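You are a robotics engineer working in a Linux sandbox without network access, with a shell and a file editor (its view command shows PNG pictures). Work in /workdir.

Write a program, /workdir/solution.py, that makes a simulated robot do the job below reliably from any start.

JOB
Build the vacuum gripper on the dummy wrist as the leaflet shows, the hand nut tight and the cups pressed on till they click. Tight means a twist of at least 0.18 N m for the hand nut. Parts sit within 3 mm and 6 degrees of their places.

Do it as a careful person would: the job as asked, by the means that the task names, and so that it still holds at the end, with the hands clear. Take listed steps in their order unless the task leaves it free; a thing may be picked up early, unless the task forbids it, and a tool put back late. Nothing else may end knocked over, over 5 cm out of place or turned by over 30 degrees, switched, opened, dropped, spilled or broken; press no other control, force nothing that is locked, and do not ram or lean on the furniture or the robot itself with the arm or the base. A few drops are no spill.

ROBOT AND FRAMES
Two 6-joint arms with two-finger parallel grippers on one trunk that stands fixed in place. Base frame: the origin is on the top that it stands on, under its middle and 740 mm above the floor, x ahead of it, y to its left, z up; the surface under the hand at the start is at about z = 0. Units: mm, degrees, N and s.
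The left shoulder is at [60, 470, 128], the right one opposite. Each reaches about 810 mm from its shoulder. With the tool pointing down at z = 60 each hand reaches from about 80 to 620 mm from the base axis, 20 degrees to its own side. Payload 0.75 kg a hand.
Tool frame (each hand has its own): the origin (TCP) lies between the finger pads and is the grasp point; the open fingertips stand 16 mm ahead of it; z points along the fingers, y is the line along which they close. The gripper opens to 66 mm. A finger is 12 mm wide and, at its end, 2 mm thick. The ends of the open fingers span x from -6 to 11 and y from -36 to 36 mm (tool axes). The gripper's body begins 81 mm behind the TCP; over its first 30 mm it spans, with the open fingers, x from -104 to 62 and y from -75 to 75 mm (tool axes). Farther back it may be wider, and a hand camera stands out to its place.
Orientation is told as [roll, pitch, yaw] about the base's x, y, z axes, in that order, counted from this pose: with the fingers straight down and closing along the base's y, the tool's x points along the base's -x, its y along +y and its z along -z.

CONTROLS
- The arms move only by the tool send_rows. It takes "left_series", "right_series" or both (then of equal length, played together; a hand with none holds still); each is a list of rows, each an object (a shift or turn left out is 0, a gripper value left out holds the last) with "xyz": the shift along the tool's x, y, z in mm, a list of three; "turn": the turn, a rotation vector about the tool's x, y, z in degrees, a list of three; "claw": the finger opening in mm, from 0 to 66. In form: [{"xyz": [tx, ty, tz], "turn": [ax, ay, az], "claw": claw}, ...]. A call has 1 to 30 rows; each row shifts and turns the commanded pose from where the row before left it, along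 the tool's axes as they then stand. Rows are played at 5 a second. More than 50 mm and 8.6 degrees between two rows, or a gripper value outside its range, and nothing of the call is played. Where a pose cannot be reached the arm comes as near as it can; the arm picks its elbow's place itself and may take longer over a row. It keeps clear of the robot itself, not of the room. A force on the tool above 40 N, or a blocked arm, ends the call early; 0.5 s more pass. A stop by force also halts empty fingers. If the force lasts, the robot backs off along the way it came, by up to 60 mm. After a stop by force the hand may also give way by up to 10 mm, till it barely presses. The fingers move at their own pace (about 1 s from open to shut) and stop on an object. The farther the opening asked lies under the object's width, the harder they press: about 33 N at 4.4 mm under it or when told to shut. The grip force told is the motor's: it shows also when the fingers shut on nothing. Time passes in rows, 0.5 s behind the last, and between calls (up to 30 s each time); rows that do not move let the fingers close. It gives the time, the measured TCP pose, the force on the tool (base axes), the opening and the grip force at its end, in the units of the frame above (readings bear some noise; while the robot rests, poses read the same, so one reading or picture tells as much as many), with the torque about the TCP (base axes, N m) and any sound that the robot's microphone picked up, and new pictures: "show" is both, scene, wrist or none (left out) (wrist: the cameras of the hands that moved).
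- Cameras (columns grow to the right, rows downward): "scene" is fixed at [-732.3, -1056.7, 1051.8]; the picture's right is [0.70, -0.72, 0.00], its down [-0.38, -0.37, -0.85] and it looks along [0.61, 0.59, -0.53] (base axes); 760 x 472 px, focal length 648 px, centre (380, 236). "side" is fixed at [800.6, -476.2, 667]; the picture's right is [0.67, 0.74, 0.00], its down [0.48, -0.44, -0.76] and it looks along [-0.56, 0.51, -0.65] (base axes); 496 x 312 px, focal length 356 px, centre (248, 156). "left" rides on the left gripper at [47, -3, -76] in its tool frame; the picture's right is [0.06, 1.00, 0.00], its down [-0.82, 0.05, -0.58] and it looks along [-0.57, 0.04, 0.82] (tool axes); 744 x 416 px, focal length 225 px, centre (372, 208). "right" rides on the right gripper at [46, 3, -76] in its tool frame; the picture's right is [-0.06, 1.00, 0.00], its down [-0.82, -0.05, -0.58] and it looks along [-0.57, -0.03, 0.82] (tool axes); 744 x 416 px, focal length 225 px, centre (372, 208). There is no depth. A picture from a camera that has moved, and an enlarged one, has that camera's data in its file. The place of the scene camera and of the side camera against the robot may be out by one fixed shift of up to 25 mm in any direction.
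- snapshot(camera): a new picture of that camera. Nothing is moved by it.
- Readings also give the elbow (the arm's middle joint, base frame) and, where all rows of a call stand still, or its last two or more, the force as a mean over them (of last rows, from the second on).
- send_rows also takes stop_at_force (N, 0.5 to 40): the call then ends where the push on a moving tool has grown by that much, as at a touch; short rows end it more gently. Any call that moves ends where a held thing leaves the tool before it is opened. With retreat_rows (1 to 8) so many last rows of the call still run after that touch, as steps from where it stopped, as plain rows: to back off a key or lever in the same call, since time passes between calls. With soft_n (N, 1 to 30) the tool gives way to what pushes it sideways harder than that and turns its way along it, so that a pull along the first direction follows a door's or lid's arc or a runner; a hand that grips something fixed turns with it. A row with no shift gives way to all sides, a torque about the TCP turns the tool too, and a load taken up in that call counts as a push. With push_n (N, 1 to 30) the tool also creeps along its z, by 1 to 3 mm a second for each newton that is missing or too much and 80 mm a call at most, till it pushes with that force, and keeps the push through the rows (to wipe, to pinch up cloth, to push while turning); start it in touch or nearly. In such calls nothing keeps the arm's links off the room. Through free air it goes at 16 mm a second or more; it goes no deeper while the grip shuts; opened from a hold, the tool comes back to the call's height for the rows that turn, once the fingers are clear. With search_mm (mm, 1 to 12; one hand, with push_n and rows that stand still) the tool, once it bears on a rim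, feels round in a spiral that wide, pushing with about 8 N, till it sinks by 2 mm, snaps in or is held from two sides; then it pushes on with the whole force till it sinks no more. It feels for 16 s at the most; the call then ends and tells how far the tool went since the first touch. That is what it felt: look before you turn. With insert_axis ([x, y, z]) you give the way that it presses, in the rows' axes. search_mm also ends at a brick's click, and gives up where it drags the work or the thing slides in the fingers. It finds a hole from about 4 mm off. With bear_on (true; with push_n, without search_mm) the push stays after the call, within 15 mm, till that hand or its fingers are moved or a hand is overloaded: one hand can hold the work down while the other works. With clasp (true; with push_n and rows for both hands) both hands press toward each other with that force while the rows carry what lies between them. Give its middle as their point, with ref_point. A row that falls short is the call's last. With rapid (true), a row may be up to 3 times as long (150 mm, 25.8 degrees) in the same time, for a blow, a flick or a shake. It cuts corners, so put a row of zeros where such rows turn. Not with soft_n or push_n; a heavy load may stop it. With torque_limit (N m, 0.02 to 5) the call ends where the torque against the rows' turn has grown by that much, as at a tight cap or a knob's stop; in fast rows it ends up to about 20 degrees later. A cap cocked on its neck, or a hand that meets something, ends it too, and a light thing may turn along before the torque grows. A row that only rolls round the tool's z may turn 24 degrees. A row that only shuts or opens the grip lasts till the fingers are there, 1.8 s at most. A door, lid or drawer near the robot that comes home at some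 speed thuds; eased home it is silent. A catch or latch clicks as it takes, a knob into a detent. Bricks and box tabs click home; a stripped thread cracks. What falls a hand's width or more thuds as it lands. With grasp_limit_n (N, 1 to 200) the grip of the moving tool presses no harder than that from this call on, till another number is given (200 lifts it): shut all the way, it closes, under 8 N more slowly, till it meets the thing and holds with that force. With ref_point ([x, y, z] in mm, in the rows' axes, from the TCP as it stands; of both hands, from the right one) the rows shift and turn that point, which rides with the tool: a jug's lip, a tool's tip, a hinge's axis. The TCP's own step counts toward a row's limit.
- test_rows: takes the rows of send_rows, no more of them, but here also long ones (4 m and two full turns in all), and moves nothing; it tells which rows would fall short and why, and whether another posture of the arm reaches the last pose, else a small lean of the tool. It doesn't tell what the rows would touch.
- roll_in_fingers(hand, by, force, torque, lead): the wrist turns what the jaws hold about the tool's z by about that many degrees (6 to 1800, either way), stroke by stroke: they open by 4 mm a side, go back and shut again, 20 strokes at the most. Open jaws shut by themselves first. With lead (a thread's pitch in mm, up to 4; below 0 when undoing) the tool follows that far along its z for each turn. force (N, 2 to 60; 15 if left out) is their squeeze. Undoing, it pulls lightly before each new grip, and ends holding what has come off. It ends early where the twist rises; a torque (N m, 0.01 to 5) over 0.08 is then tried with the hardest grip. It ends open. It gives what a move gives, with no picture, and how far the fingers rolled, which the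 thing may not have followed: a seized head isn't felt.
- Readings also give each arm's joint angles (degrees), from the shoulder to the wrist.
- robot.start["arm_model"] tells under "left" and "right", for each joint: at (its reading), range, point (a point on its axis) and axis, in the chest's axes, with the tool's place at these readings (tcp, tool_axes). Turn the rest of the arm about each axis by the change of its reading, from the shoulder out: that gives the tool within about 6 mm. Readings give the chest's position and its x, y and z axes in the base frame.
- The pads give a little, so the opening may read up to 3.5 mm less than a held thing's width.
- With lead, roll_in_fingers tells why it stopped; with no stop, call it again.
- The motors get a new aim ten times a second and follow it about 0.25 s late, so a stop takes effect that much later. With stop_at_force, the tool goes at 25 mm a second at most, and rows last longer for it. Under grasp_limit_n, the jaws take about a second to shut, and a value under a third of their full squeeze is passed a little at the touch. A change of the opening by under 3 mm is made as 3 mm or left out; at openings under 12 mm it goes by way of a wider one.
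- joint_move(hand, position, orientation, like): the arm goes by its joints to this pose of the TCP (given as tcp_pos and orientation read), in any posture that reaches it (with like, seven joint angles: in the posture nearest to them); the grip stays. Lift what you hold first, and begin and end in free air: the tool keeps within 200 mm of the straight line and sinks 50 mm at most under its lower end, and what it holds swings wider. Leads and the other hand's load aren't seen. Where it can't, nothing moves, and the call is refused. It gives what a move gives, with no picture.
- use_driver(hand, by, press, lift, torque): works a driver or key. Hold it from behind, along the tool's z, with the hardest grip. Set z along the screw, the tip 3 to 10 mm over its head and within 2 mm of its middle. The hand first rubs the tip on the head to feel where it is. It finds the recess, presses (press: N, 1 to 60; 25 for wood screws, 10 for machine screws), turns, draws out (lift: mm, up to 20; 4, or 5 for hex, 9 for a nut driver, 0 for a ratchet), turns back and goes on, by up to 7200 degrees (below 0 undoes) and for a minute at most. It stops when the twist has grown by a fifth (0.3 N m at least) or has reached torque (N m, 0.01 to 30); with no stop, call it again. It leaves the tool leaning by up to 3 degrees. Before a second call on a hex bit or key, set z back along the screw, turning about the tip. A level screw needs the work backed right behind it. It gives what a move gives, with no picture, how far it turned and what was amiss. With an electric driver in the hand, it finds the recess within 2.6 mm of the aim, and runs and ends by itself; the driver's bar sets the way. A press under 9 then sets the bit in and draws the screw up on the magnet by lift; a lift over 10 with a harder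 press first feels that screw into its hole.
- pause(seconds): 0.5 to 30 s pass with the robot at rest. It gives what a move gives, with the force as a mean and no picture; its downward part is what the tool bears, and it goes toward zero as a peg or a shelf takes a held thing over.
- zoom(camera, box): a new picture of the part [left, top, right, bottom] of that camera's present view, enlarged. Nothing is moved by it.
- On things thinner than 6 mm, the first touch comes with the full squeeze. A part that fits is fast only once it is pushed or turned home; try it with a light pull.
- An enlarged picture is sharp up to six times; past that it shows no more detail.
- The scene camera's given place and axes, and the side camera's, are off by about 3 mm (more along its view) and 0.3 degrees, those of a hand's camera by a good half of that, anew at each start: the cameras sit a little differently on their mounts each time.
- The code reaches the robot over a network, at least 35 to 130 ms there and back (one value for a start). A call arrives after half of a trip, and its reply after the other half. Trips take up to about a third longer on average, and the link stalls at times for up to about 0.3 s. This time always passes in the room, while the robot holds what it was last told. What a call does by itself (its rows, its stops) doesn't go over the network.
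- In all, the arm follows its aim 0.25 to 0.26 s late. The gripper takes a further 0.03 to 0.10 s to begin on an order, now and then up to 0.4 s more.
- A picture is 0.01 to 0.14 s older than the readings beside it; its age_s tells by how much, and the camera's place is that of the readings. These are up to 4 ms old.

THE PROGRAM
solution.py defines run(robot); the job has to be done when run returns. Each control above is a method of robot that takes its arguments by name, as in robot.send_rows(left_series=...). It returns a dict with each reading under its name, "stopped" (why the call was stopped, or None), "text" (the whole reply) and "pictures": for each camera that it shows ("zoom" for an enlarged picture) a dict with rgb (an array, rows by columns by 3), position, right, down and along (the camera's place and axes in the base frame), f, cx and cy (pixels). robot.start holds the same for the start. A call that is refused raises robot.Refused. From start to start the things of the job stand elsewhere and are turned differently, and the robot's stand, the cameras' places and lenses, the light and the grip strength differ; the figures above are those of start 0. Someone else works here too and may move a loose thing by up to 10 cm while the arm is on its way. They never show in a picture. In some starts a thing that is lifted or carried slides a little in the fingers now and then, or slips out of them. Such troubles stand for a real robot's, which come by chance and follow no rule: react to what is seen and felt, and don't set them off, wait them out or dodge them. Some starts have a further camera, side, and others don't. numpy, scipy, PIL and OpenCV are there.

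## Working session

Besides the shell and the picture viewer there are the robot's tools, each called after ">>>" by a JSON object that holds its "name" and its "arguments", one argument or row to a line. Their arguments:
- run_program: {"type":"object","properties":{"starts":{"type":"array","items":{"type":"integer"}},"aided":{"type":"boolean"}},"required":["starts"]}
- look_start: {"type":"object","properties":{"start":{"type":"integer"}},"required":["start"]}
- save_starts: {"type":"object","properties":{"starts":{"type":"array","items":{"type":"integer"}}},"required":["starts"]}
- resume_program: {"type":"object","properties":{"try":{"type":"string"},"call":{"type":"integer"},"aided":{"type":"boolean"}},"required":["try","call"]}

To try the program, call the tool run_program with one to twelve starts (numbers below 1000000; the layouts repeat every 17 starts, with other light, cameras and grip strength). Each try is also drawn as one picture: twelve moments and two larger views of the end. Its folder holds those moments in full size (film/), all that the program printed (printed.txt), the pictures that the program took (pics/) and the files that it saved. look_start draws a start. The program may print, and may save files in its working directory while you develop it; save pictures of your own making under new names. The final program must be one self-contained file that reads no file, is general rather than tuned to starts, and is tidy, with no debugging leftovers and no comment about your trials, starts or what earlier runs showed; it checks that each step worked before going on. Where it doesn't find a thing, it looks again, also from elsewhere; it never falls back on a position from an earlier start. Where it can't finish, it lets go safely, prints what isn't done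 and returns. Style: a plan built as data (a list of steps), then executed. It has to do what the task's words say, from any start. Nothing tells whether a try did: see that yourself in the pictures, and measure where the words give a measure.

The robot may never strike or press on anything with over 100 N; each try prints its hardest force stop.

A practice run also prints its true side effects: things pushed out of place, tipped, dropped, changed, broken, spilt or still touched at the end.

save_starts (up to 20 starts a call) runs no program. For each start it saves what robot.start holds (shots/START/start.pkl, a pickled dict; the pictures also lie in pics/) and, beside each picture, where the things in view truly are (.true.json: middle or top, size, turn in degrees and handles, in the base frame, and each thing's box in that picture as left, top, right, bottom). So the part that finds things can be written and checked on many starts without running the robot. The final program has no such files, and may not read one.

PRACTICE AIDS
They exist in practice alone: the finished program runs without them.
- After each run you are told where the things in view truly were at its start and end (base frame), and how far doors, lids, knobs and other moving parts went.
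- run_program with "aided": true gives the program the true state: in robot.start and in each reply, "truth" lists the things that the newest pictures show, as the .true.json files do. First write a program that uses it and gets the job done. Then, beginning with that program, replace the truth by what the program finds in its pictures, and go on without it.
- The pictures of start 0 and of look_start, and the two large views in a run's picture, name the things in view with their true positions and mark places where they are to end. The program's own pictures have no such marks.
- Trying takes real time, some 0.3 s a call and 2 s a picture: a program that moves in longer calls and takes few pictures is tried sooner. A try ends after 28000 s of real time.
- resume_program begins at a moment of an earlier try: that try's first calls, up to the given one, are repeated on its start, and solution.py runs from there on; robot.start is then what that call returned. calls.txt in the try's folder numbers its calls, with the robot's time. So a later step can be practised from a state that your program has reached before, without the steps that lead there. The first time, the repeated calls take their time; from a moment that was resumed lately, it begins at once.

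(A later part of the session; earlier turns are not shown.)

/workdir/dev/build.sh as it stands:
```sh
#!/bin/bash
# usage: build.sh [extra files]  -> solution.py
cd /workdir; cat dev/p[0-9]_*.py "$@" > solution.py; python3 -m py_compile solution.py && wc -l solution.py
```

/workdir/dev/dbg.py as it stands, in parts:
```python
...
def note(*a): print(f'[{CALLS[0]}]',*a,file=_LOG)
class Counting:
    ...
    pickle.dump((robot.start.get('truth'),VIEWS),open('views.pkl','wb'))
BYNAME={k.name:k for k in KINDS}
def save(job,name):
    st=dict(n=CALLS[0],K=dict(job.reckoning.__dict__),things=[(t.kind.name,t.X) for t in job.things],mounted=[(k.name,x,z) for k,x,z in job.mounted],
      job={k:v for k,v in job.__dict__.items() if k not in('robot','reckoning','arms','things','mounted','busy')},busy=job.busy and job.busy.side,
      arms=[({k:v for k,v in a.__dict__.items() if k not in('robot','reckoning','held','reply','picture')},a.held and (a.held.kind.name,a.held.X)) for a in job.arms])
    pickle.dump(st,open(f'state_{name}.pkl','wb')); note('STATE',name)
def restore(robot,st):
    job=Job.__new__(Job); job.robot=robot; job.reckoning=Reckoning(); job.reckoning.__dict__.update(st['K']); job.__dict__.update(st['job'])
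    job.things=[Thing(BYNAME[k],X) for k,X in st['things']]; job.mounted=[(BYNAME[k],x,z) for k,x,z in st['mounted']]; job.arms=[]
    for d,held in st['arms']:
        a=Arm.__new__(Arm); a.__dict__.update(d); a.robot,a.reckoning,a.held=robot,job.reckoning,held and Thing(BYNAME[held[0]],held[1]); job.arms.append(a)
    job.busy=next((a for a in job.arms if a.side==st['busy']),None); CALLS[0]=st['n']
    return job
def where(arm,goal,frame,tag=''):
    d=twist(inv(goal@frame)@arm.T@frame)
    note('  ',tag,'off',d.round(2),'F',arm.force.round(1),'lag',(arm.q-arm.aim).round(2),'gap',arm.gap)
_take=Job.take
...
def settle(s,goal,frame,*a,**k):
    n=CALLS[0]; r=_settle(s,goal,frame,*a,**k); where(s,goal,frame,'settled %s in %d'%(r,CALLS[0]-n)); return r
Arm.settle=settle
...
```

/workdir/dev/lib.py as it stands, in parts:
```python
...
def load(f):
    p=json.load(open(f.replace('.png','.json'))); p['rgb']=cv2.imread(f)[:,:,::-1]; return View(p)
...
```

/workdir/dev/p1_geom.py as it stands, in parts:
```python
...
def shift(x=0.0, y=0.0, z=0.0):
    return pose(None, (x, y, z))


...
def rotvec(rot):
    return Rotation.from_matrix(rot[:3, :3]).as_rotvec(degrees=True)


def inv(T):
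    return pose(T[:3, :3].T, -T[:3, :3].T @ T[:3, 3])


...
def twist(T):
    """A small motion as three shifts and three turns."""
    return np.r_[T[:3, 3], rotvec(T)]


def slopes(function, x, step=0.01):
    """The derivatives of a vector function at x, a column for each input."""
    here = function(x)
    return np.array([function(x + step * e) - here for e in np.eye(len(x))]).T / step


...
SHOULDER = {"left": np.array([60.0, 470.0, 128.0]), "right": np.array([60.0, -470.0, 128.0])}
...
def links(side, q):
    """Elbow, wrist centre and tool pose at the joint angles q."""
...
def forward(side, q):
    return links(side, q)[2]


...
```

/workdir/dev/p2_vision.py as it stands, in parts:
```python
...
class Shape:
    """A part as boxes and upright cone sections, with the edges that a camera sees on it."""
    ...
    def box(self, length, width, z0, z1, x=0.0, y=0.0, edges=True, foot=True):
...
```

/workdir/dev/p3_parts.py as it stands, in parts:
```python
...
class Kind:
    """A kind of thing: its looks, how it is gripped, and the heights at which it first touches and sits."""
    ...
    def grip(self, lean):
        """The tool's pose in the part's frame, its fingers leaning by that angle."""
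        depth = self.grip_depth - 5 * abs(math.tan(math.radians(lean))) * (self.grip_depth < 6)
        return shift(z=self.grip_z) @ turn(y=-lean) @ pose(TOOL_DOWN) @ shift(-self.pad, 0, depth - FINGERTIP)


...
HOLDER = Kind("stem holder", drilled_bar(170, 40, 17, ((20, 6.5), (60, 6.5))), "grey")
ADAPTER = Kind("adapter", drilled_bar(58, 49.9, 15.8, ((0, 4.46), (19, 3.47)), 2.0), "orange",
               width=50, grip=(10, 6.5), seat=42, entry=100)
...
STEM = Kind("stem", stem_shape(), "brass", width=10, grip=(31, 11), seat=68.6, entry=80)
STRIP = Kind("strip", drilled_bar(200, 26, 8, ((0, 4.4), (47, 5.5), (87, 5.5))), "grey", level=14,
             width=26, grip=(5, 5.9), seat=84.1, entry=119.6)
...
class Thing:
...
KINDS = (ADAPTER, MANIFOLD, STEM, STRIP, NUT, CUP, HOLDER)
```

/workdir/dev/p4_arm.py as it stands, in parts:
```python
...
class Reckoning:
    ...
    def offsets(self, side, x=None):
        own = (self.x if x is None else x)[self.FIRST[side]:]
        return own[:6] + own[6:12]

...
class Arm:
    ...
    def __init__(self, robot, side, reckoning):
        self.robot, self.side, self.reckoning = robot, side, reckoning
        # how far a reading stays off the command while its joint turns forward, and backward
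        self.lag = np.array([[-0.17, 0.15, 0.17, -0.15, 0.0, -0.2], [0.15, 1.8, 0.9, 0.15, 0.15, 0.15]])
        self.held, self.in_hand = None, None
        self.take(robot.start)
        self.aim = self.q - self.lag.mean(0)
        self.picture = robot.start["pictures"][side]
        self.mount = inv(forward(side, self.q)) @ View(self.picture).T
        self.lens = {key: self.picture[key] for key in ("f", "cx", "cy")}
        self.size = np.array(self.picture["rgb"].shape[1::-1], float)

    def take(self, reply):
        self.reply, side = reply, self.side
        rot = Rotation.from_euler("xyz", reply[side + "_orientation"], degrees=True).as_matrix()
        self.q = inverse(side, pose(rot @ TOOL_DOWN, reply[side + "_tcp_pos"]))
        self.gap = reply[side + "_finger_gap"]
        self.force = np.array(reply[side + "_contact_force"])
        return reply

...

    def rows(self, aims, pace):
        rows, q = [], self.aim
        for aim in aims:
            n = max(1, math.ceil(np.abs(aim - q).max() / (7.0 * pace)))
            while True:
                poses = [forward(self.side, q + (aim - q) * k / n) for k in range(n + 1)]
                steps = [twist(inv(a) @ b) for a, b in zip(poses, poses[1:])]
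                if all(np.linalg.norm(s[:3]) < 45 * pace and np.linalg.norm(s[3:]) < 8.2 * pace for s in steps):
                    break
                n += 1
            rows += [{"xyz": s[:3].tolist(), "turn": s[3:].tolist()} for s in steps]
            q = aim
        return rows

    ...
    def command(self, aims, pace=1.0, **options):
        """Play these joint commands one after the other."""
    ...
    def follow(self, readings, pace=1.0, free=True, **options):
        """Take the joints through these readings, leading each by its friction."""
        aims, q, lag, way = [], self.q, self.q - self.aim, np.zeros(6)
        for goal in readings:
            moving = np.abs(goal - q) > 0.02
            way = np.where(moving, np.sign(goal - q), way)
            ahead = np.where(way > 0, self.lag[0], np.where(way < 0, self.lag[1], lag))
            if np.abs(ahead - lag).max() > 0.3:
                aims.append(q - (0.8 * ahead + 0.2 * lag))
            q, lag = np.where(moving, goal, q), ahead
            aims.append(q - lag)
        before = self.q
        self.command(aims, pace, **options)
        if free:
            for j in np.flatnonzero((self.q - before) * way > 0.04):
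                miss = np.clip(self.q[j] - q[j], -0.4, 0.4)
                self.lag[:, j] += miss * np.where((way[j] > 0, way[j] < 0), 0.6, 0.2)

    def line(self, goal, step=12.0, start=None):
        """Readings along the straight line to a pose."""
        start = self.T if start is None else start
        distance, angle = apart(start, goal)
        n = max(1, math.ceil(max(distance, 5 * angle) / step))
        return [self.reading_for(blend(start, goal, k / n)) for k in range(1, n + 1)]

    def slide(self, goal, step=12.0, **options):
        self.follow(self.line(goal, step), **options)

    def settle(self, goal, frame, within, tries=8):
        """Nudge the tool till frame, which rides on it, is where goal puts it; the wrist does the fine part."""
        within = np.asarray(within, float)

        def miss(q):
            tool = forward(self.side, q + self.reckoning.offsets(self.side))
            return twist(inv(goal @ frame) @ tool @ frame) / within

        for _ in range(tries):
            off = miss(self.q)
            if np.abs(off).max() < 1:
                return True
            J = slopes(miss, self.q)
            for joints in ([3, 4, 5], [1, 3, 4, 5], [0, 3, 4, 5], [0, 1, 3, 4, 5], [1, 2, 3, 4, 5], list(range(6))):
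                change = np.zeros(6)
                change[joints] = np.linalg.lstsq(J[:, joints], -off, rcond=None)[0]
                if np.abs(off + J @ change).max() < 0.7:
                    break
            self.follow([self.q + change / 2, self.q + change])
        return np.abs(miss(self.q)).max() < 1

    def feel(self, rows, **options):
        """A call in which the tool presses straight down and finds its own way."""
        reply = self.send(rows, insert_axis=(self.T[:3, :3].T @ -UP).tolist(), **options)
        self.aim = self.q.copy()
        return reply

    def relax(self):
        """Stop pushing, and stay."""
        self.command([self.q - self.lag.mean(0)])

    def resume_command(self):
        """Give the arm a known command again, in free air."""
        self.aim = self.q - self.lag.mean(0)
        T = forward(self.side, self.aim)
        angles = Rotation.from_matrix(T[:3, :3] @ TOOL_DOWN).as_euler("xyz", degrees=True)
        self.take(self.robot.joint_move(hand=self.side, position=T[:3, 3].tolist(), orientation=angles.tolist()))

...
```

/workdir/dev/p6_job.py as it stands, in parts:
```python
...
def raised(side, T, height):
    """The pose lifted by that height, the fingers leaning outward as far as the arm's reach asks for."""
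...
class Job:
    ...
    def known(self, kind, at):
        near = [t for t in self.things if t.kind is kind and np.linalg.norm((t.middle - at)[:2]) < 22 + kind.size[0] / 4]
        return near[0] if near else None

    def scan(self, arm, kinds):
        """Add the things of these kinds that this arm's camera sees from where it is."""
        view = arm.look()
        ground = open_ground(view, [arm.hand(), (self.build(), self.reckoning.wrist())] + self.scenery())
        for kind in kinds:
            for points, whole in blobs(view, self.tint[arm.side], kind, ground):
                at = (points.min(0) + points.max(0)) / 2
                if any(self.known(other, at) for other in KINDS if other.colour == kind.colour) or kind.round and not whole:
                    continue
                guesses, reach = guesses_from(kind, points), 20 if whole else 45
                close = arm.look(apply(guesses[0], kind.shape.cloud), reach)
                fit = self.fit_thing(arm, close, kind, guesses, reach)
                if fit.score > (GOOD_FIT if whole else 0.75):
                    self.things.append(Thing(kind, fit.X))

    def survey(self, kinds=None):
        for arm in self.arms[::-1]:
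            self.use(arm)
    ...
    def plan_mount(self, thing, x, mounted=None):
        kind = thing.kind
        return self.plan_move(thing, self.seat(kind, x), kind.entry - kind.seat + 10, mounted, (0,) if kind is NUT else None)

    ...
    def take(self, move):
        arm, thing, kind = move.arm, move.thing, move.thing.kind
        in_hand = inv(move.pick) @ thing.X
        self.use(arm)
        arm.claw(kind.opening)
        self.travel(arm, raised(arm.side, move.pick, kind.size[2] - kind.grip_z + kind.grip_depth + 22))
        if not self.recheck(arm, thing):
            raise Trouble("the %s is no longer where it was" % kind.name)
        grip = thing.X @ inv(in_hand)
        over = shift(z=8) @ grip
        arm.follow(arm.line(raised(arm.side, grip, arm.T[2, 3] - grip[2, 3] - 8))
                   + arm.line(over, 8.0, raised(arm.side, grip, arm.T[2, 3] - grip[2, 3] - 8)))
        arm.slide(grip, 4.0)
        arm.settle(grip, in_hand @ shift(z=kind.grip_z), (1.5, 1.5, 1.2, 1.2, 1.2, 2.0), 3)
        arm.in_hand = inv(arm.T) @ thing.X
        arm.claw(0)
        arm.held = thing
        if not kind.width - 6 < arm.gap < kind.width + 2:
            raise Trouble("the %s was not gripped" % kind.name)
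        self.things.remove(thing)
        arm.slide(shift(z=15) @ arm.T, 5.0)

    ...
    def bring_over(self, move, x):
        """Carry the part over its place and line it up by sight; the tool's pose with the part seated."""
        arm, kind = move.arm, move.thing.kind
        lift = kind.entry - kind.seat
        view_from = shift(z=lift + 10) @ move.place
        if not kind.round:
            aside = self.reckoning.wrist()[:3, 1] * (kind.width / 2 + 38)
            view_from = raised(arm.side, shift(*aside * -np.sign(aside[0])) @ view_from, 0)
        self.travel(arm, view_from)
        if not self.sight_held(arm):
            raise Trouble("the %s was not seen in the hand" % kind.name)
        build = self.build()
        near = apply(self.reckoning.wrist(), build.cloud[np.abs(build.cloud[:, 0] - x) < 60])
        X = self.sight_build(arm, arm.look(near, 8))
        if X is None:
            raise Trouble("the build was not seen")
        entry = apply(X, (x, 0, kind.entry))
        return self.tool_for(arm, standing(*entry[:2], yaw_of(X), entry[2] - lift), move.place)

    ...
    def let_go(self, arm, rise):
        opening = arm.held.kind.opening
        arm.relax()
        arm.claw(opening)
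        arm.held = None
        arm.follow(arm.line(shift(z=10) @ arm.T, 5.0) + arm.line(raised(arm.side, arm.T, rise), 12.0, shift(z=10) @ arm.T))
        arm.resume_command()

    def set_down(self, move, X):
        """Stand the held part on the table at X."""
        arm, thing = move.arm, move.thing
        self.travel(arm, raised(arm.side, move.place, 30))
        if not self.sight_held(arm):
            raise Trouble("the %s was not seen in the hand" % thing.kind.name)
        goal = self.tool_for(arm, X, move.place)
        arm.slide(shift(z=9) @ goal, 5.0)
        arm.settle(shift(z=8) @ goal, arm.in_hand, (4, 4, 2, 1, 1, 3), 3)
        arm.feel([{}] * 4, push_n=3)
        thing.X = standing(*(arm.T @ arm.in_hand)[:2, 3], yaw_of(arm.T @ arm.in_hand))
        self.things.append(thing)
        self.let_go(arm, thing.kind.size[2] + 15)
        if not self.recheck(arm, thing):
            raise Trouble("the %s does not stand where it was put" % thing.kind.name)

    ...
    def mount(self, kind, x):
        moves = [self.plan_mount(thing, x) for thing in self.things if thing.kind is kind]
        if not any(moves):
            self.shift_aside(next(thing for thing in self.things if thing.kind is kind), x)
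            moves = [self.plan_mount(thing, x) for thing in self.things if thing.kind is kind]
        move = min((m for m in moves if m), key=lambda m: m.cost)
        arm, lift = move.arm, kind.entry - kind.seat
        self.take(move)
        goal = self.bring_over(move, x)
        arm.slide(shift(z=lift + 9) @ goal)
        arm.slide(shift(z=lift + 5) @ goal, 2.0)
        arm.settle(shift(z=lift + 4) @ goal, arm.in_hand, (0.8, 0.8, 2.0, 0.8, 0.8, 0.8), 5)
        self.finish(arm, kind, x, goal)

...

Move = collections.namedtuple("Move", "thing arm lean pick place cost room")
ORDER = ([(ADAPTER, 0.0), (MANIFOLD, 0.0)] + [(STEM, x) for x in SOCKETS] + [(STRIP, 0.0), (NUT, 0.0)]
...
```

```bash
cd /workdir; cat > dev/t4.py <<'EOF'
from dev.lib import *
D=pickle.load(open('runs/018_start0/D.pkl','rb'))
def jac(side,q):
    T=forward(side,q)
    def f(x):
        U=forward(side,x); return np.r_[U[:3,3]/1000,np.radians(rotvec(U[:3,:3]@T[:3,:3].T))]
    return slopes(f,q,1e-3)*180/np.pi
for tag in ('near d0','near d1','far d0','far d1'):
    R=[d for d in D if d[0]==tag]; print(tag,R[0][3].round(0))
    for d in R[::2]: print('  lag',(d[3]-d[2]).round(2),'pos',(forward(d[1],d[3])-forward(d[1],d[2]))[:3,3].round(1))
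for name in('near','far'):
  for j in range(6):
    R=[d for d in D if d[0]==f'{name} j{j}']
    lag=np.array([d[3]-d[2] for d in R]); tau=np.array([jac(d[1],d[3]).T@np.r_[d[4],d[5]] for d in R])
    print(name,j,'lag',lag[:,j].round(2),'slope Nm/rad %.0f'%(np.polyfit(np.radians(lag[:,j]),tau[:,j],1)[0]))
R=[d for d in D if 'press' in d[0]]
for d in R[::2]: print(d[0],(d[3]-d[2]).round(2),forward(d[1],d[3])[:3,3].round(1),'F',d[4],'tau',(jac(d[1],d[3]).T@np.r_[d[4],d[5]]).round(2))
lag=np.array([d[3]-d[2] for d in R]); tau=np.array([jac(d[1],d[3]).T@np.r_[d[4],d[5]] for d in R])
print([np.polyfit(np.radians(lag[:,j]),tau[:,j],1).round(2) for j in range(6)])
EOF
dev/py dev/t4.py
```

```text
near d0 [ 49.   3. 105.   0.  72.   9.]
  lag [ 0.24  0.71  0.46 -0.15  0.23  0.3 ] pos [-2.8 -1.6 -6.8]
  lag [ 0.24  0.47  0.08 -0.14  0.23  0.3 ] pos [-1.6 -0.2 -3.4]
  lag [ 0.21  0.23 -0.01 -0.1   0.15  0.25] pos [-1.1  0.3 -1.4]
  lag [ 0.18  0.2   0.05 -0.1   0.13  0.22] pos [-1.1 -0.  -1.5]
  lag [ 0.23  0.11  0.12 -0.21  0.16  0.31] pos [-1.4 -0.4 -1.3]
  lag [ 0.24  0.06  0.14 -0.21  0.18  0.33] pos [-1.6 -0.5 -1.1]
  lag [ 0.23  0.2   0.47 -0.19 -0.19  0.31] pos [-1.9 -0.9 -3.6]
  lag [ 0.22  0.46  0.91 -0.18 -0.17  0.3 ] pos [-3.5 -2.7 -7.4]
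  lag [ 0.23  0.72  0.98 -0.15 -0.31  0.29] pos [-3.5 -2.5 -9.4]
  lag [ 0.23  0.99  0.85 -0.22 -0.24  0.21] pos [ -3.   -2.3 -10.5]
  lag [ 0.21  1.12  0.95 -0.19 -0.26  0.19] pos [ -3.2  -2.5 -11.8]
  lag [ 0.2   1.32  1.02 -0.16 -0.33  0.16] pos [ -3.2  -2.5 -13.4]
near d1 [ 48.   4. 105.   0.  71.   9.]
  lag [ 0.03  1.29  0.51 -0.08 -0.    0.27] pos [ -1.6  -1.9 -10.7]
  lag [ 0.11  1.    0.05 -0.07  0.13  0.15] pos [-0.8 -0.2 -6.6]
  lag [ 0.09  0.78  0.23 -0.09  0.07  0.24] pos [-1.2 -0.9 -6.1]
  lag [ 0.15  0.51  0.34 -0.13  0.04  0.51] pos [-1.7 -1.1 -4.9]
  lag [ 0.12  0.27  0.1  -0.16  0.32  0.59] pos [-1.3 -1.1 -2.2]
  lag [ 0.13  0.13  0.25 -0.2   0.12  0.51] pos [-1.3 -1.2 -2. ]
  lag [ 0.15  0.31  0.34 -0.19 -0.06  0.73] pos [-1.4 -1.  -3.6]
  lag [ 0.13  0.58  0.8  -0.15  0.02  0.6 ] pos [-3.2 -3.1 -7.6]
  lag [ 0.13  0.82  0.99 -0.13 -0.32  0.59] pos [ -3.1  -2.9 -10.1]
  lag [ 0.08  1.08  1.04 -0.08 -0.33  0.52] pos [ -3.1  -3.1 -12. ]
  lag [ 0.1   1.24  0.67 -0.19 -0.11  0.58] pos [ -2.1  -2.3 -11.2]
  lag [-0.02  1.4   0.83 -0.03 -0.14  0.21] pos [ -2.3  -2.9 -13. ]
far d0 [66. 34. 61. -2. 66.  7.]
  lag [ 0.19  0.94  0.14 -0.13  0.64  0.4 ] pos [ -2.3  -1.7 -11.2]
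  lag [ 0.2   0.92 -0.17 -0.12  0.76  0.3 ] pos [-2.2 -1.  -9.2]
  lag [ 0.15  0.84 -0.21 -0.13  0.59  0.26] pos [-1.4 -0.6 -7.9]
  lag [ 0.1   0.82 -0.21 -0.11  0.61  0.2 ] pos [-1.  -0.9 -7.7]
  lag [ 0.1   0.78 -0.2  -0.01  0.52  0.15] pos [-1.2 -0.6 -7.3]
  lag [ 0.08  0.73 -0.08  0.01  0.55  0.13] pos [-1.3 -1.2 -7.6]
  lag [ 0.09  0.66  0.42 -0.02  0.03  0.17] pos [-1.5 -1.4 -9.4]
  lag [ 0.09  0.74  0.71 -0.09  0.05  0.21] pos [ -1.8  -2.6 -12.2]
  lag [ 0.06  0.88  0.8  -0.07 -0.07  0.18] pos [ -1.5  -2.6 -14. ]
  lag [ 0.04  1.05  0.56 -0.03  0.2   0.15] pos [ -1.4  -2.5 -14.5]
  lag [ 0.07  1.1   0.49 -0.09  0.12  0.29] pos [ -1.2  -1.9 -14.5]
  lag [ 0.06  1.12  0.64 -0.07  0.15  0.27] pos [ -1.4  -2.4 -15.7]
far d1 [66. 34. 61. -2. 65.  6.]
  lag [0.04 1.2  0.3  0.01 0.31 0.03] pos [ -1.1  -1.7 -14.5]
  lag [ 0.05  1.1   0.4  -0.01 -0.1   0.51] pos [ -0.8  -0.9 -13.7]
  lag [-0.02  1.    0.2   0.23  0.08  0.05] pos [ -0.8  -0.8 -11.6]
  lag [ 0.    0.87  0.07 -0.05  0.27  0.28] pos [-0.3 -1.2 -9.6]
  lag [-0.03  0.83  0.02  0.18  0.23 -0.14] pos [-0.6 -0.8 -8.9]
  lag [-0.04  0.72  0.17  0.13  0.11  0.25] pos [-0.4 -1.1 -8.5]
  lag [-0.05  0.79  0.25  0.12 -0.15  0.25] pos [-0.1 -0.7 -9.5]
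  lag [-0.01  0.87  0.64 -0.13  0.01  0.33] pos [ -0.6  -2.7 -12.9]
  lag [-0.01  0.98  0.48  0.01  0.25  0.26] pos [ -1.   -2.6 -13.3]
  lag [ 0.01  1.1   0.68 -0.14  0.04  0.45] pos [ -0.8  -2.7 -15.6]
  lag [ 0.    1.15  0.43 -0.11 -0.17  0.23] pos [ -0.1  -1.1 -14.3]
  lag [0.03 1.15 0.54 0.05 0.2  0.19] pos [ -1.4  -2.2 -15.5]
near 0 lag [-0.18  0.05  0.01 -0.05 -0.03  0.14  0.04  0.16  0.2   0.19  0.15  0.16 -0.14 -0.12] slope Nm/rad 38
near 1 lag [0.68 0.48 0.42 0.14 0.18 0.17 0.97 1.41 1.3  1.26 1.36 1.61 0.83 0.2 ] slope Nm/rad 32
near 2 lag [ 0.05  0.12  0.07  0.03  0.03  0.11  0.55  0.67  0.64  0.66  0.4   0.6   0.11 -0.11] slope Nm/rad 130
near 3 lag [ 0.01 -0.25 -0.06  0.01 -0.16 -0.12 -0.05  0.02  0.   -0.04 -0.05 -0.08 -0.18 -0.14] slope Nm/rad 10
near 4 lag [ 0.03  0.02 -0.04 -0.11 -0.26  0.1   0.03  0.12  0.28  0.33  0.13  0.26  0.18 -0.03] slope Nm/rad 30
near 5 lag [0.35 0.1  0.46 0.5  0.3  0.34 0.34 0.32 0.41 0.31 0.4  0.5  0.62 0.52] slope Nm/rad 3
far 0 lag [-0.18 -0.08 -0.09  0.02 -0.11 -0.07  0.06 -0.02  0.16  0.01 -0.02  0.01 -0.03 -0.17] slope Nm/rad 84
far 1 lag [0.73 0.47 0.58 0.41 0.58 0.55 1.25 2.01 2.17 2.02 2.2  2.16 1.4  0.62] slope Nm/rad 0
far 2 lag [ 0.5   0.42  0.24  0.03  0.12 -0.21  0.4   0.37  0.43  0.42  0.48  0.48  0.38  0.35] slope Nm/rad 99
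far 3 lag [ 0.1   0.1   0.06  0.26 -0.07 -0.15 -0.03  0.01  0.17  0.33 -0.09  0.25  0.03  0.12] slope Nm/rad 12
far 4 lag [ 0.04 -0.08 -0.33 -0.17 -0.01 -0.27  0.22  0.48  0.06  0.43  0.14 -0.   -0.19 -0.13] slope Nm/rad 52
far 5 lag [ 0.18  0.24 -0.14  0.12  0.06  0.28  0.08  0.29 -0.06  0.06  0.41 -0.07  0.25  0.33] slope Nm/rad 3
press [-0.14  0.39  0.05  0.01  0.17  0.13] [ 230.4 -129.5   17.7] F [-1.6 -2.2  0.3] tau [ 0.18  0.05  0.82  0.05  0.4  -0.01]
press [-0.16 -0.52  0.02 -0.02  0.81  0.13] [ 230.4 -129.8   15.9] F [-3.4 -8.7 21.4] tau [-0.32 -6.83 -1.28 -0.18  2.1  -0.01]
press [-0.15 -1.57 -0.21 -0.03  1.9   0.15] [ 230.4 -129.8   15.8] F [ -7.4 -14.   34.8] tau [  0.08 -11.12  -1.91   0.1    3.43   0.05]
unpress [-0.15 -0.57  0.11 -0.03  0.68  0.24] [ 230.4 -129.8   15.9] F [-3.3 -7.9 16.8] tau [-0.22 -5.49 -0.8  -0.09  1.62  0.  ]
unpress [-0.18  0.44  0.35  0.02  0.03 -0.22] [ 229.9 -131.    16.2] F [ 0.3 -0.8  0.3] tau [-0.24  0.09  0.29 -0.13  0.25  0.  ]
unpress [-0.1   1.31  0.67 -0.01 -0.06  0.48] [ 228.  -133.8   17.1] F [-0.2 -0.3 -2.3] tau [-0.    0.78  0.55  0.04 -0.06  0.02]
unpress [-0.07  1.57  0.74  0.01 -0.1   0.3 ] [ 227.5 -134.2   23. ] F [ 0.2 -0.6 -2.3] tau [-0.17  0.77  0.57 -0.05 -0.07 -0.  ]
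[array([34.34, -0.01]), array([222.61,  -3.68]), array([115.66,  -0.91]), array([-9.08, -0.05]), array([108.22,   0.18]), array([ 1.77, -0.01])]
```

```bash
cd /workdir; python3 - <<'EOF'
import json,glob
for s in (0,15):
    f=glob.glob(f'shots/{s}/pics/*scene.true.json')[0]; d=json.load(open(f)); d=d if isinstance(d,list) else d.get('things',d)
    for t in d:
        if 'strip' in t['name'] or (s==15 and 'stem' in t['name']): print(t)
EOF
cat dev/mont.py; ls runs/017_start0/pics | head -5; tail -5 runs/017_start0/calls.txt | cut -c1-200
```

```text
{'name': 'clamp strip', 'centre': [328.0, 343.0, 18.0], 'size': [200.0, 26.0, 8.0], 'yaw': -94.0, 'tilt': 0, 'foot_top_z': [14.0, 22.0], 'box': [268, 206, 312, 235]}
{'name': 'strip rest', 'centre': [328.0, 343.0, 7.0], 'size': [170.0, 50.0, 14.0], 'yaw': -94.0, 'tilt': 0, 'foot_top_z': [0.0, 14.0], 'box': [270, 210, 310, 236]}
{'name': 'cup stem', 'centre': [349.0, -337.0, 26.0], 'size': [18.0, 18.0, 51.0], 'yaw': -93.0, 'tilt': 0, 'foot_top_z': [0.0, 51.0], 'box': [383, 141, 389, 155]}
{'name': 'cup stem', 'centre': [164.0, -246.0, 26.0], 'size': [18.0, 18.0, 51.0], 'yaw': -141.0, 'tilt': 0, 'foot_top_z': [0.0, 51.0], 'box': [414, 188, 420, 202]}
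{'name': 'cup stem', 'centre': [401.0, 13.0, 26.0], 'size': [18.0, 18.0, 51.0], 'yaw': 5.0, 'tilt': 0, 'foot_top_z': [0.0, 51.0]}
{'name': 'cup stem', 'centre': [159.0, -178.0, 7.0], 'size': [18.0, 18.0, 51.0], 'yaw': -66.0, 'tilt': 99, 'foot_top_z': [-8.0, 22.0], 'box': [396, 207, 411, 221]}
{'name': 'clamp strip', 'centre': [111.0, 227.0, 18.0], 'size': [200.0, 26.0, 8.0], 'yaw': -87.0, 'tilt': 0, 'foot_top_z': [14.0, 22.0], 'box': [293, 290, 350, 354]}
{'name': 'stem holder', 'centre': [229.0, -231.0, 9.0], 'size': [170.0, 40.0, 17.0], 'yaw': -96.0, 'tilt': 0, 'foot_top_z': [0.0, 17.0], 'box': [370, 170, 421, 213]}
{'name': 'strip rest', 'centre': [111.0, 227.0, 7.0], 'size': [170.0, 50.0, 14.0], 'yaw': -87.0, 'tilt': 0, 'foot_top_z': [0.0, 14.0], 'box': [297, 297, 348, 351]}
import sys,cv2,numpy as np
def mont(files,out,cols=3,w=None):
    ims=[cv2.imread(f) if isinstance(f,str) else f for f in files]
    W=w or ims[0].shape[1]; H=int(ims[0].shape[0]*W/ims[0].shape[1])
    ims=[cv2.resize(i,(W,H),interpolation=cv2.INTER_AREA) if i.shape[:2]!=(H,W) else i for i in ims]
    for i,f in zip(ims,files):
        if isinstance(f,str): cv2.putText(i,f.split('/')[-1][:40],(4,14),0,.45,(0,255,255),1)
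    while len(ims)%cols: ims.append(np.zeros_like(ims[0]))
    cv2.imwrite(out,np.vstack([np.hstack(ims[k:k+cols]) for k in range(0,len(ims),cols)]))
if __name__=='__main__':
    mont(sys.argv[4:],sys.argv[1],int(sys.argv[2]),int(sys.argv[3]) or None)
000_left.json
000_left.png
000_right.json
000_right.png
000_scene.json
190 335.9 s send_rows
191 336.6 s send_rows
192 337.6 s send_rows
193 339.4 s send_rows
194 340.1 s joint_move
```

View /workdir/pics/cal_strip.png

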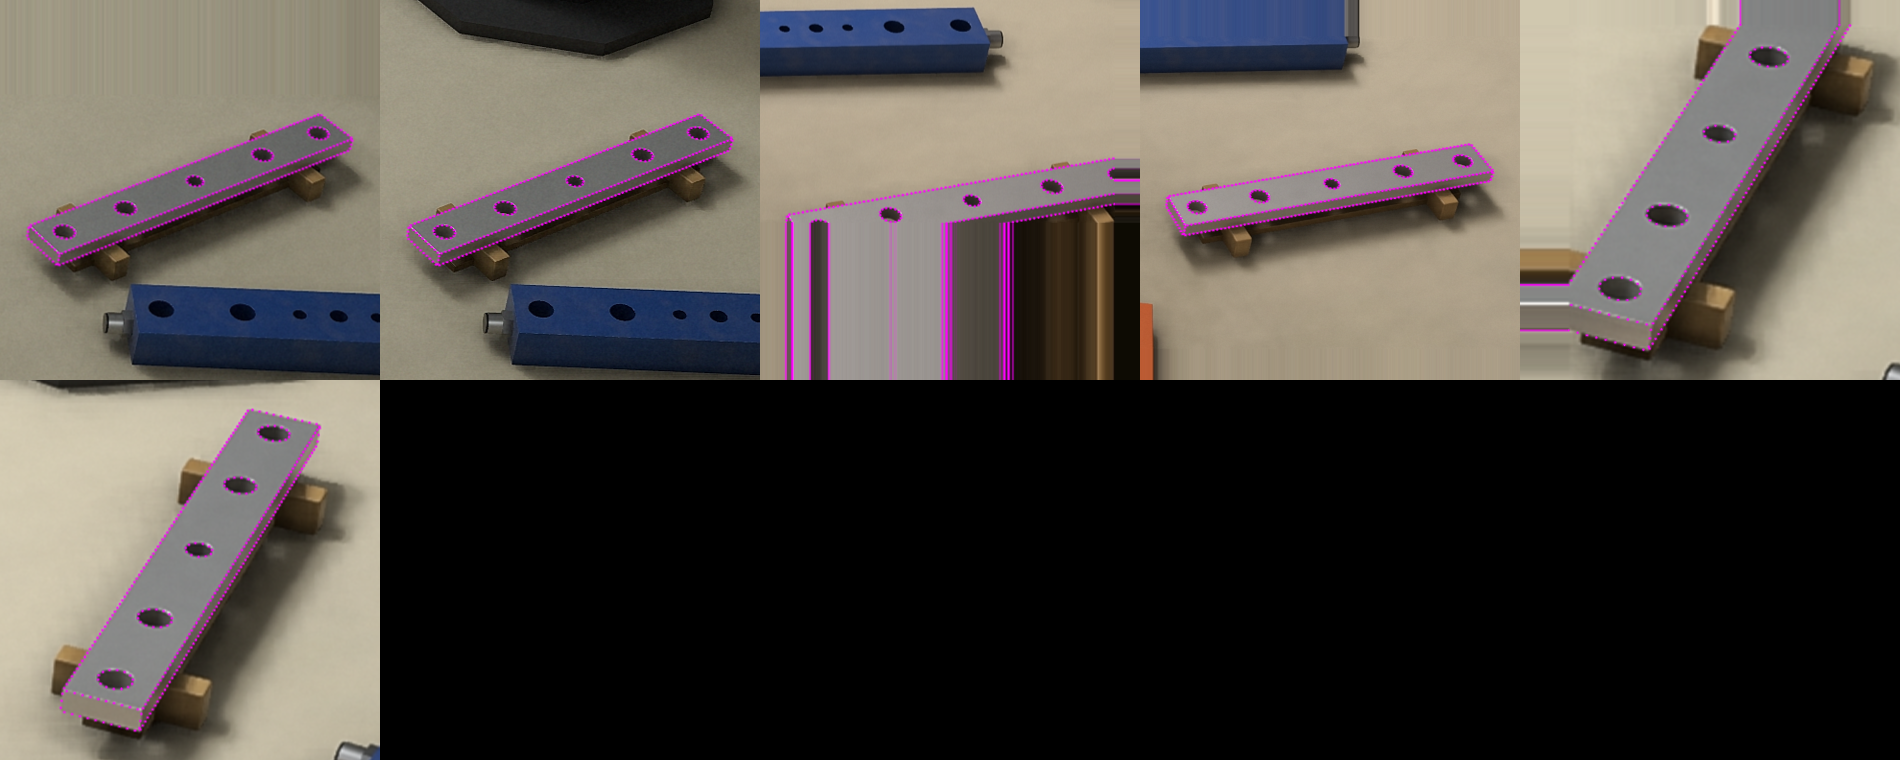

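```bash
cd /workdir; python3 - <<'EOF'
import re
p='dev/p4_arm.py'; s=open(p).read()
s=s.replace("""self.lag = np.array([[-0.17, 0.15, 0.17, -0.15, 0.0, -0.2], [0.15, 1.8, 0.9, 0.15, 0.15, 0.15]])""",
"""self.lag = np.array([[-0.17, 0.3, 0.1, -0.15, 0.0, -0.1], [0.15, 1.6, 0.75, 0.15, 0.15, 0.2]])""")
s=s.replace("""        self.aim = self.q - self.lag.mean(0)
        self.picture""","""        self.aim = self.at_rest()
        self.picture""")
s=s.replace("self.aim = self.q - self.lag.mean(0)","self.aim = self.at_rest()").replace("self.command([self.q - self.lag.mean(0)])","self.command([self.at_rest()])")
s=s.replace("""    def rows(self, aims, pace):""",'''    def lags(self, q):
        """The forward and backward lag in this posture: the shoulder's grows with the reach."""
        reach = np.linalg.norm((links(self.side, q)[1] - SHOULDER[self.side])[:2])
        return self.lag + np.outer((0.003, 0.0045), np.eye(6)[1]) * (reach - 400)

    def at_rest(self):
        """The command under which the arm stays where it is."""
        return self.q - self.lags(self.q).mean(0)

    def rows(self, aims, pace):''')
s=s.replace("""            ahead = np.where(way > 0, self.lag[0], np.where(way < 0, self.lag[1], lag))
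""","""            forward_lag, backward_lag = self.lags(goal)
            ahead = np.where(way > 0, forward_lag, np.where(way < 0, backward_lag, lag))
""")
s=s.replace("""                miss = np.clip(self.q[j] - q[j], -0.4, 0.4)
""","""                miss = np.clip(self.q[j] - q[j], -0.6, 0.6)
""")
old=s[s.index("    def settle("):s.index("    def feel(")]
new='''    def sink(self, goal, heights):
        """Come down to each of these heights over a pose, never turning back, which would shift the tool."""
        for height in heights:
            height = min(height, self.T[2, 3] - goal[2, 3] - 1.0)
            self.slide(shift(z=height) @ goal, 5.0)

    def settle(self, goal, frame, within, tries=3):
        """Nudge wrist and waist till frame, which rides on the tool, is over where goal puts it."""
        def miss(q):
            tool = forward(self.side, q + self.reckoning.offsets(self.side))
            there, here = goal @ frame, tool @ frame
            return np.r_[(here - there)[:2, 3], rotvec(here[:3, :3] @ there[:3, :3].T)] / within

        for _ in range(tries):
            off = miss(self.q)
            if np.abs(off).max() < 1:
                return
            J = slopes(miss, self.q)
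            for joints in ([3, 4, 5], [0, 3, 4, 5]):
                change = np.zeros(6)
                change[joints] = np.linalg.lstsq(J[:, joints], -off, rcond=None)[0]
                if np.abs(off + J @ change).max() < 0.7:
                    break
            self.follow([self.q + change / 2, self.q + change])

'''
s=s.replace(old,new)
open(p,'w').write(s)

p='dev/p3_parts.py'; s=open(p).read()
s=s.replace("""ADAPTER = Kind(""","""REST = Kind("strip rest", Shape(7).box(170, 16, 0, 4).box(16, 50, 0, 14, x=68).box(16, 50, 0, 14, x=-68), "wood")
ADAPTER = Kind(""",1)
open(p,'w').write(s)

p='dev/p6_job.py'; s=open(p).read()
s=s.replace("""                if any(self.known(other, at) for other in KINDS if other.colour == kind.colour) or kind.round and not whole:
""","""                if any(self.known(other, at) for other in KINDS if other.colour == kind.colour):
""")
s=s.replace("""                    self.things.append(Thing(kind, fit.X))
""","""                    self.things.append(Thing(kind, fit.X))
                    if kind is STRIP:
                        self.things.append(Thing(REST, fit.X @ shift(z=-STRIP.level)))
""")
s=s.replace("""        over = shift(z=8) @ grip
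        arm.follow(arm.line(raised(arm.side, grip, arm.T[2, 3] - grip[2, 3] - 8))
                   + arm.line(over, 8.0, raised(arm.side, grip, arm.T[2, 3] - grip[2, 3] - 8)))
        arm.slide(grip, 4.0)
        arm.settle(grip, in_hand @ shift(z=kind.grip_z), (1.5, 1.5, 1.2, 1.2, 1.2, 2.0), 3)
""","""        over = raised(arm.side, grip, arm.T[2, 3] - grip[2, 3] - 8)
        arm.follow(arm.line(over) + arm.line(shift(z=10) @ grip, 8.0, over))
        arm.sink(grip, (4, 0))
        arm.settle(grip, in_hand @ shift(z=kind.grip_z), (1.5, 1.5, 1.2, 1.2, 2.0), 2)
""")
s=s.replace("shift(z=lift + 10) @ move.place","shift(z=lift + 16) @ move.place").replace("kind.entry - kind.seat + 10, mounted","kind.entry - kind.seat + 16, mounted")
s=s.replace("""        arm.slide(shift(z=9) @ goal, 5.0)
        arm.settle(shift(z=8) @ goal, arm.in_hand, (4, 4, 2, 1, 1, 3), 3)
        arm.feel([{}] * 4, push_n=3)
""","""        arm.sink(goal, (10, 3))
        arm.settle(goal, arm.in_hand, (4, 4, 1, 1, 3), 2)
        arm.sink(goal, (-2,))
""")
old=s[s.index("        arm.slide(shift(z=lift + 9) @ goal)\n"):s.index("Move = collections")]
new='''        self.line_up(arm, goal, lift)
        self.finish(arm, kind, x, goal)

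    def line_up(self, arm, goal, lift):
        """Bring the part just over its first touch, coming from above."""
        if np.linalg.norm((arm.T - goal)[:2, 3]) > 8 or self.height(arm, goal) < lift + 10:
            arm.slide(shift(z=lift + 16) @ goal)
        arm.sink(goal, (lift + 8, lift + 3))
        arm.settle(goal, arm.in_hand, (0.8, 0.8, 1.0, 1.0, 0.7))

    def finish(self, arm, kind, x, goal):
        arm.feel([{}] * 12, push_n=5)
        if self.height(arm, goal) > 2:
            arm.feel([{}] * 3, push_n=12, search_mm=3)
        self.let_go(arm, kind.entry - kind.seat + 25)
        self.mounted.append((kind, x, kind.seat))


'''
s=s.replace(old,new)
open(p,'w').write(s)
p='dev/dbg.py'; s=open(p).read()
s=s.replace("'settled %s in %d'%(r,CALLS[0]-n)","'settled in %d'%(CALLS[0]-n)").replace("BYNAME={k.name:k for k in KINDS}","BYNAME={k.name:k for k in KINDS+(REST,)}")
s=s.replace("""    d=twist(inv(goal@frame)@arm.T@frame)
""","""    A,B=goal@frame,arm.T@frame; d=np.r_[(B-A)[:3,3],rotvec(B[:3,:3]@A[:3,:3].T)]
""")
open(p,'w').write(s)
EOF
cat > dev/x9.py <<'EOF'
def run(robot):
    robot=Counting(robot); job=restore(robot,pickle.load(open('/workdir/runs/017_start0/state_stem47.pkl','rb')))
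    for a in job.arms: a.lag=np.array([[-0.17, 0.3, 0.1, -0.15, 0.0, -0.1], [0.15, 1.6, 0.75, 0.15, 0.15, 0.2]])
    try:
        move=min((m for m in [job.plan_mount(t,47.) for t in job.things if t.kind is STEM] if m),key=lambda m:m.cost)
        arm=move.arm; job.take(move); lift=STEM.entry-STEM.seat; save(job,'held')
        for k,(dx,dy) in enumerate(((0,0),(0,0),(1,0),(0,-1),(0,1),(-1.5,-1.5),(2,0),(0,2.5))):
            goal=job.bring_over(move,47.); F=arm.in_hand
            job.line_up(arm,shift(dx,dy)@goal,lift); where(arm,goal,F,'START %s %s'%(dx,dy))
            r=arm.feel([{}]*12,push_n=5); where(arm,goal,F,'pushed')
            if k==0: note(r['text'][:300])
            if job.height(arm,goal)>3:
                r=arm.feel([{}]*3,push_n=10,search_mm=3); where(arm,goal,F,'searched')
            arm.slide(shift(z=lift+20-job.height(arm,goal))@arm.T,4,free=False); where(arm,goal,F,'out'); arm.resume_command()
    except Exception: note(traceback.format_exc())
    finish(robot)
EOF
dev/build.sh dev/dbg.py dev/x9.py
```

```text
1393 solution.py
```

>>> {"name": "resume_program", "arguments": {
  "try": "017_start0",
  "call": 149
}}

```text
start 0: the program ran to its end; ended at 441 s after 82 calls; force stops 0; side effects: vac stem is still touched; picture: runs/019_start0/film.png
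truly, at the start (base frame, mm): wrist adapter middle [412.0, 288.0, 8.0], turned 140.0 degrees; vacuum manifold middle [181.0, 36.0, 11.0], turned -58.0 degrees; cup stem middle [300.0, 116.0, 26.0], turned 91.0 degrees; cup stem middle [419.0, -260.0, 26.0], turned 11.0 degrees; cup stem middle [460.0, 18.0, 26.0], turned 150.0 degrees; cup stem middle [419.0, -360.0, 26.0], turned 84.0 degrees; clamp strip middle [328.0, 343.0, 18.0], turned -94.0 degrees; hand nut middle [201.0, 388.0, 9.0], turned -151.0 degrees; suction cup middle [430.0, 71.0, 12.0], turned 102.0 degrees; suction cup middle [140.0, -189.0, 12.0], turned -1.0 degrees; suction cup middle [362.0, -39.0, 12.0], turned -64.0 degrees; suction cup middle [433.0, -138.0, 12.0], turned -120.0 degrees; stem holder middle [355.0, -205.0, 9.0], turned -90.0 degrees; strip rest middle [328.0, 343.0, 7.0], turned -94.0 degrees; leaflet middle [600.0, 106.0, 133.0], turned -92.0 degrees
truly, at the end (base frame, mm): wrist adapter middle [305.0, 30.0, 50.0], turned 89.0 degrees; vacuum manifold middle [305.0, 31.0, 69.0], turned -91.0 degrees; cup stem middle [306.0, 117.0, 94.0], turned 105.0 degrees; cup stem middle [306.0, 78.0, 138.0], turned 74.0 degrees; cup stem middle [460.0, 18.0, 26.0], turned 150.0 degrees; cup stem middle [419.0, -360.0, 26.0], turned 84.0 degrees; clamp strip middle [328.0, 343.0, 18.0], turned -94.0 degrees; hand nut middle [201.0, 388.0, 9.0], turned -151.0 degrees; suction cup middle [430.0, 71.0, 12.0], turned 102.0 degrees; suction cup middle [140.0, -189.0, 12.0], turned -1.0 degrees; suction cup middle [362.0, -39.0, 12.0], turned -64.0 degrees; suction cup middle [433.0, -138.0, 12.0], turned -120.0 degrees; strip rest middle [328.0, 343.0, 7.0], turned -94.0 degrees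; leaflet middle [600.0, 106.0, 133.0], turned -92.0 degrees; stem holder middle [355.0, -205.0, 9.0], turned -90.0 degrees
```

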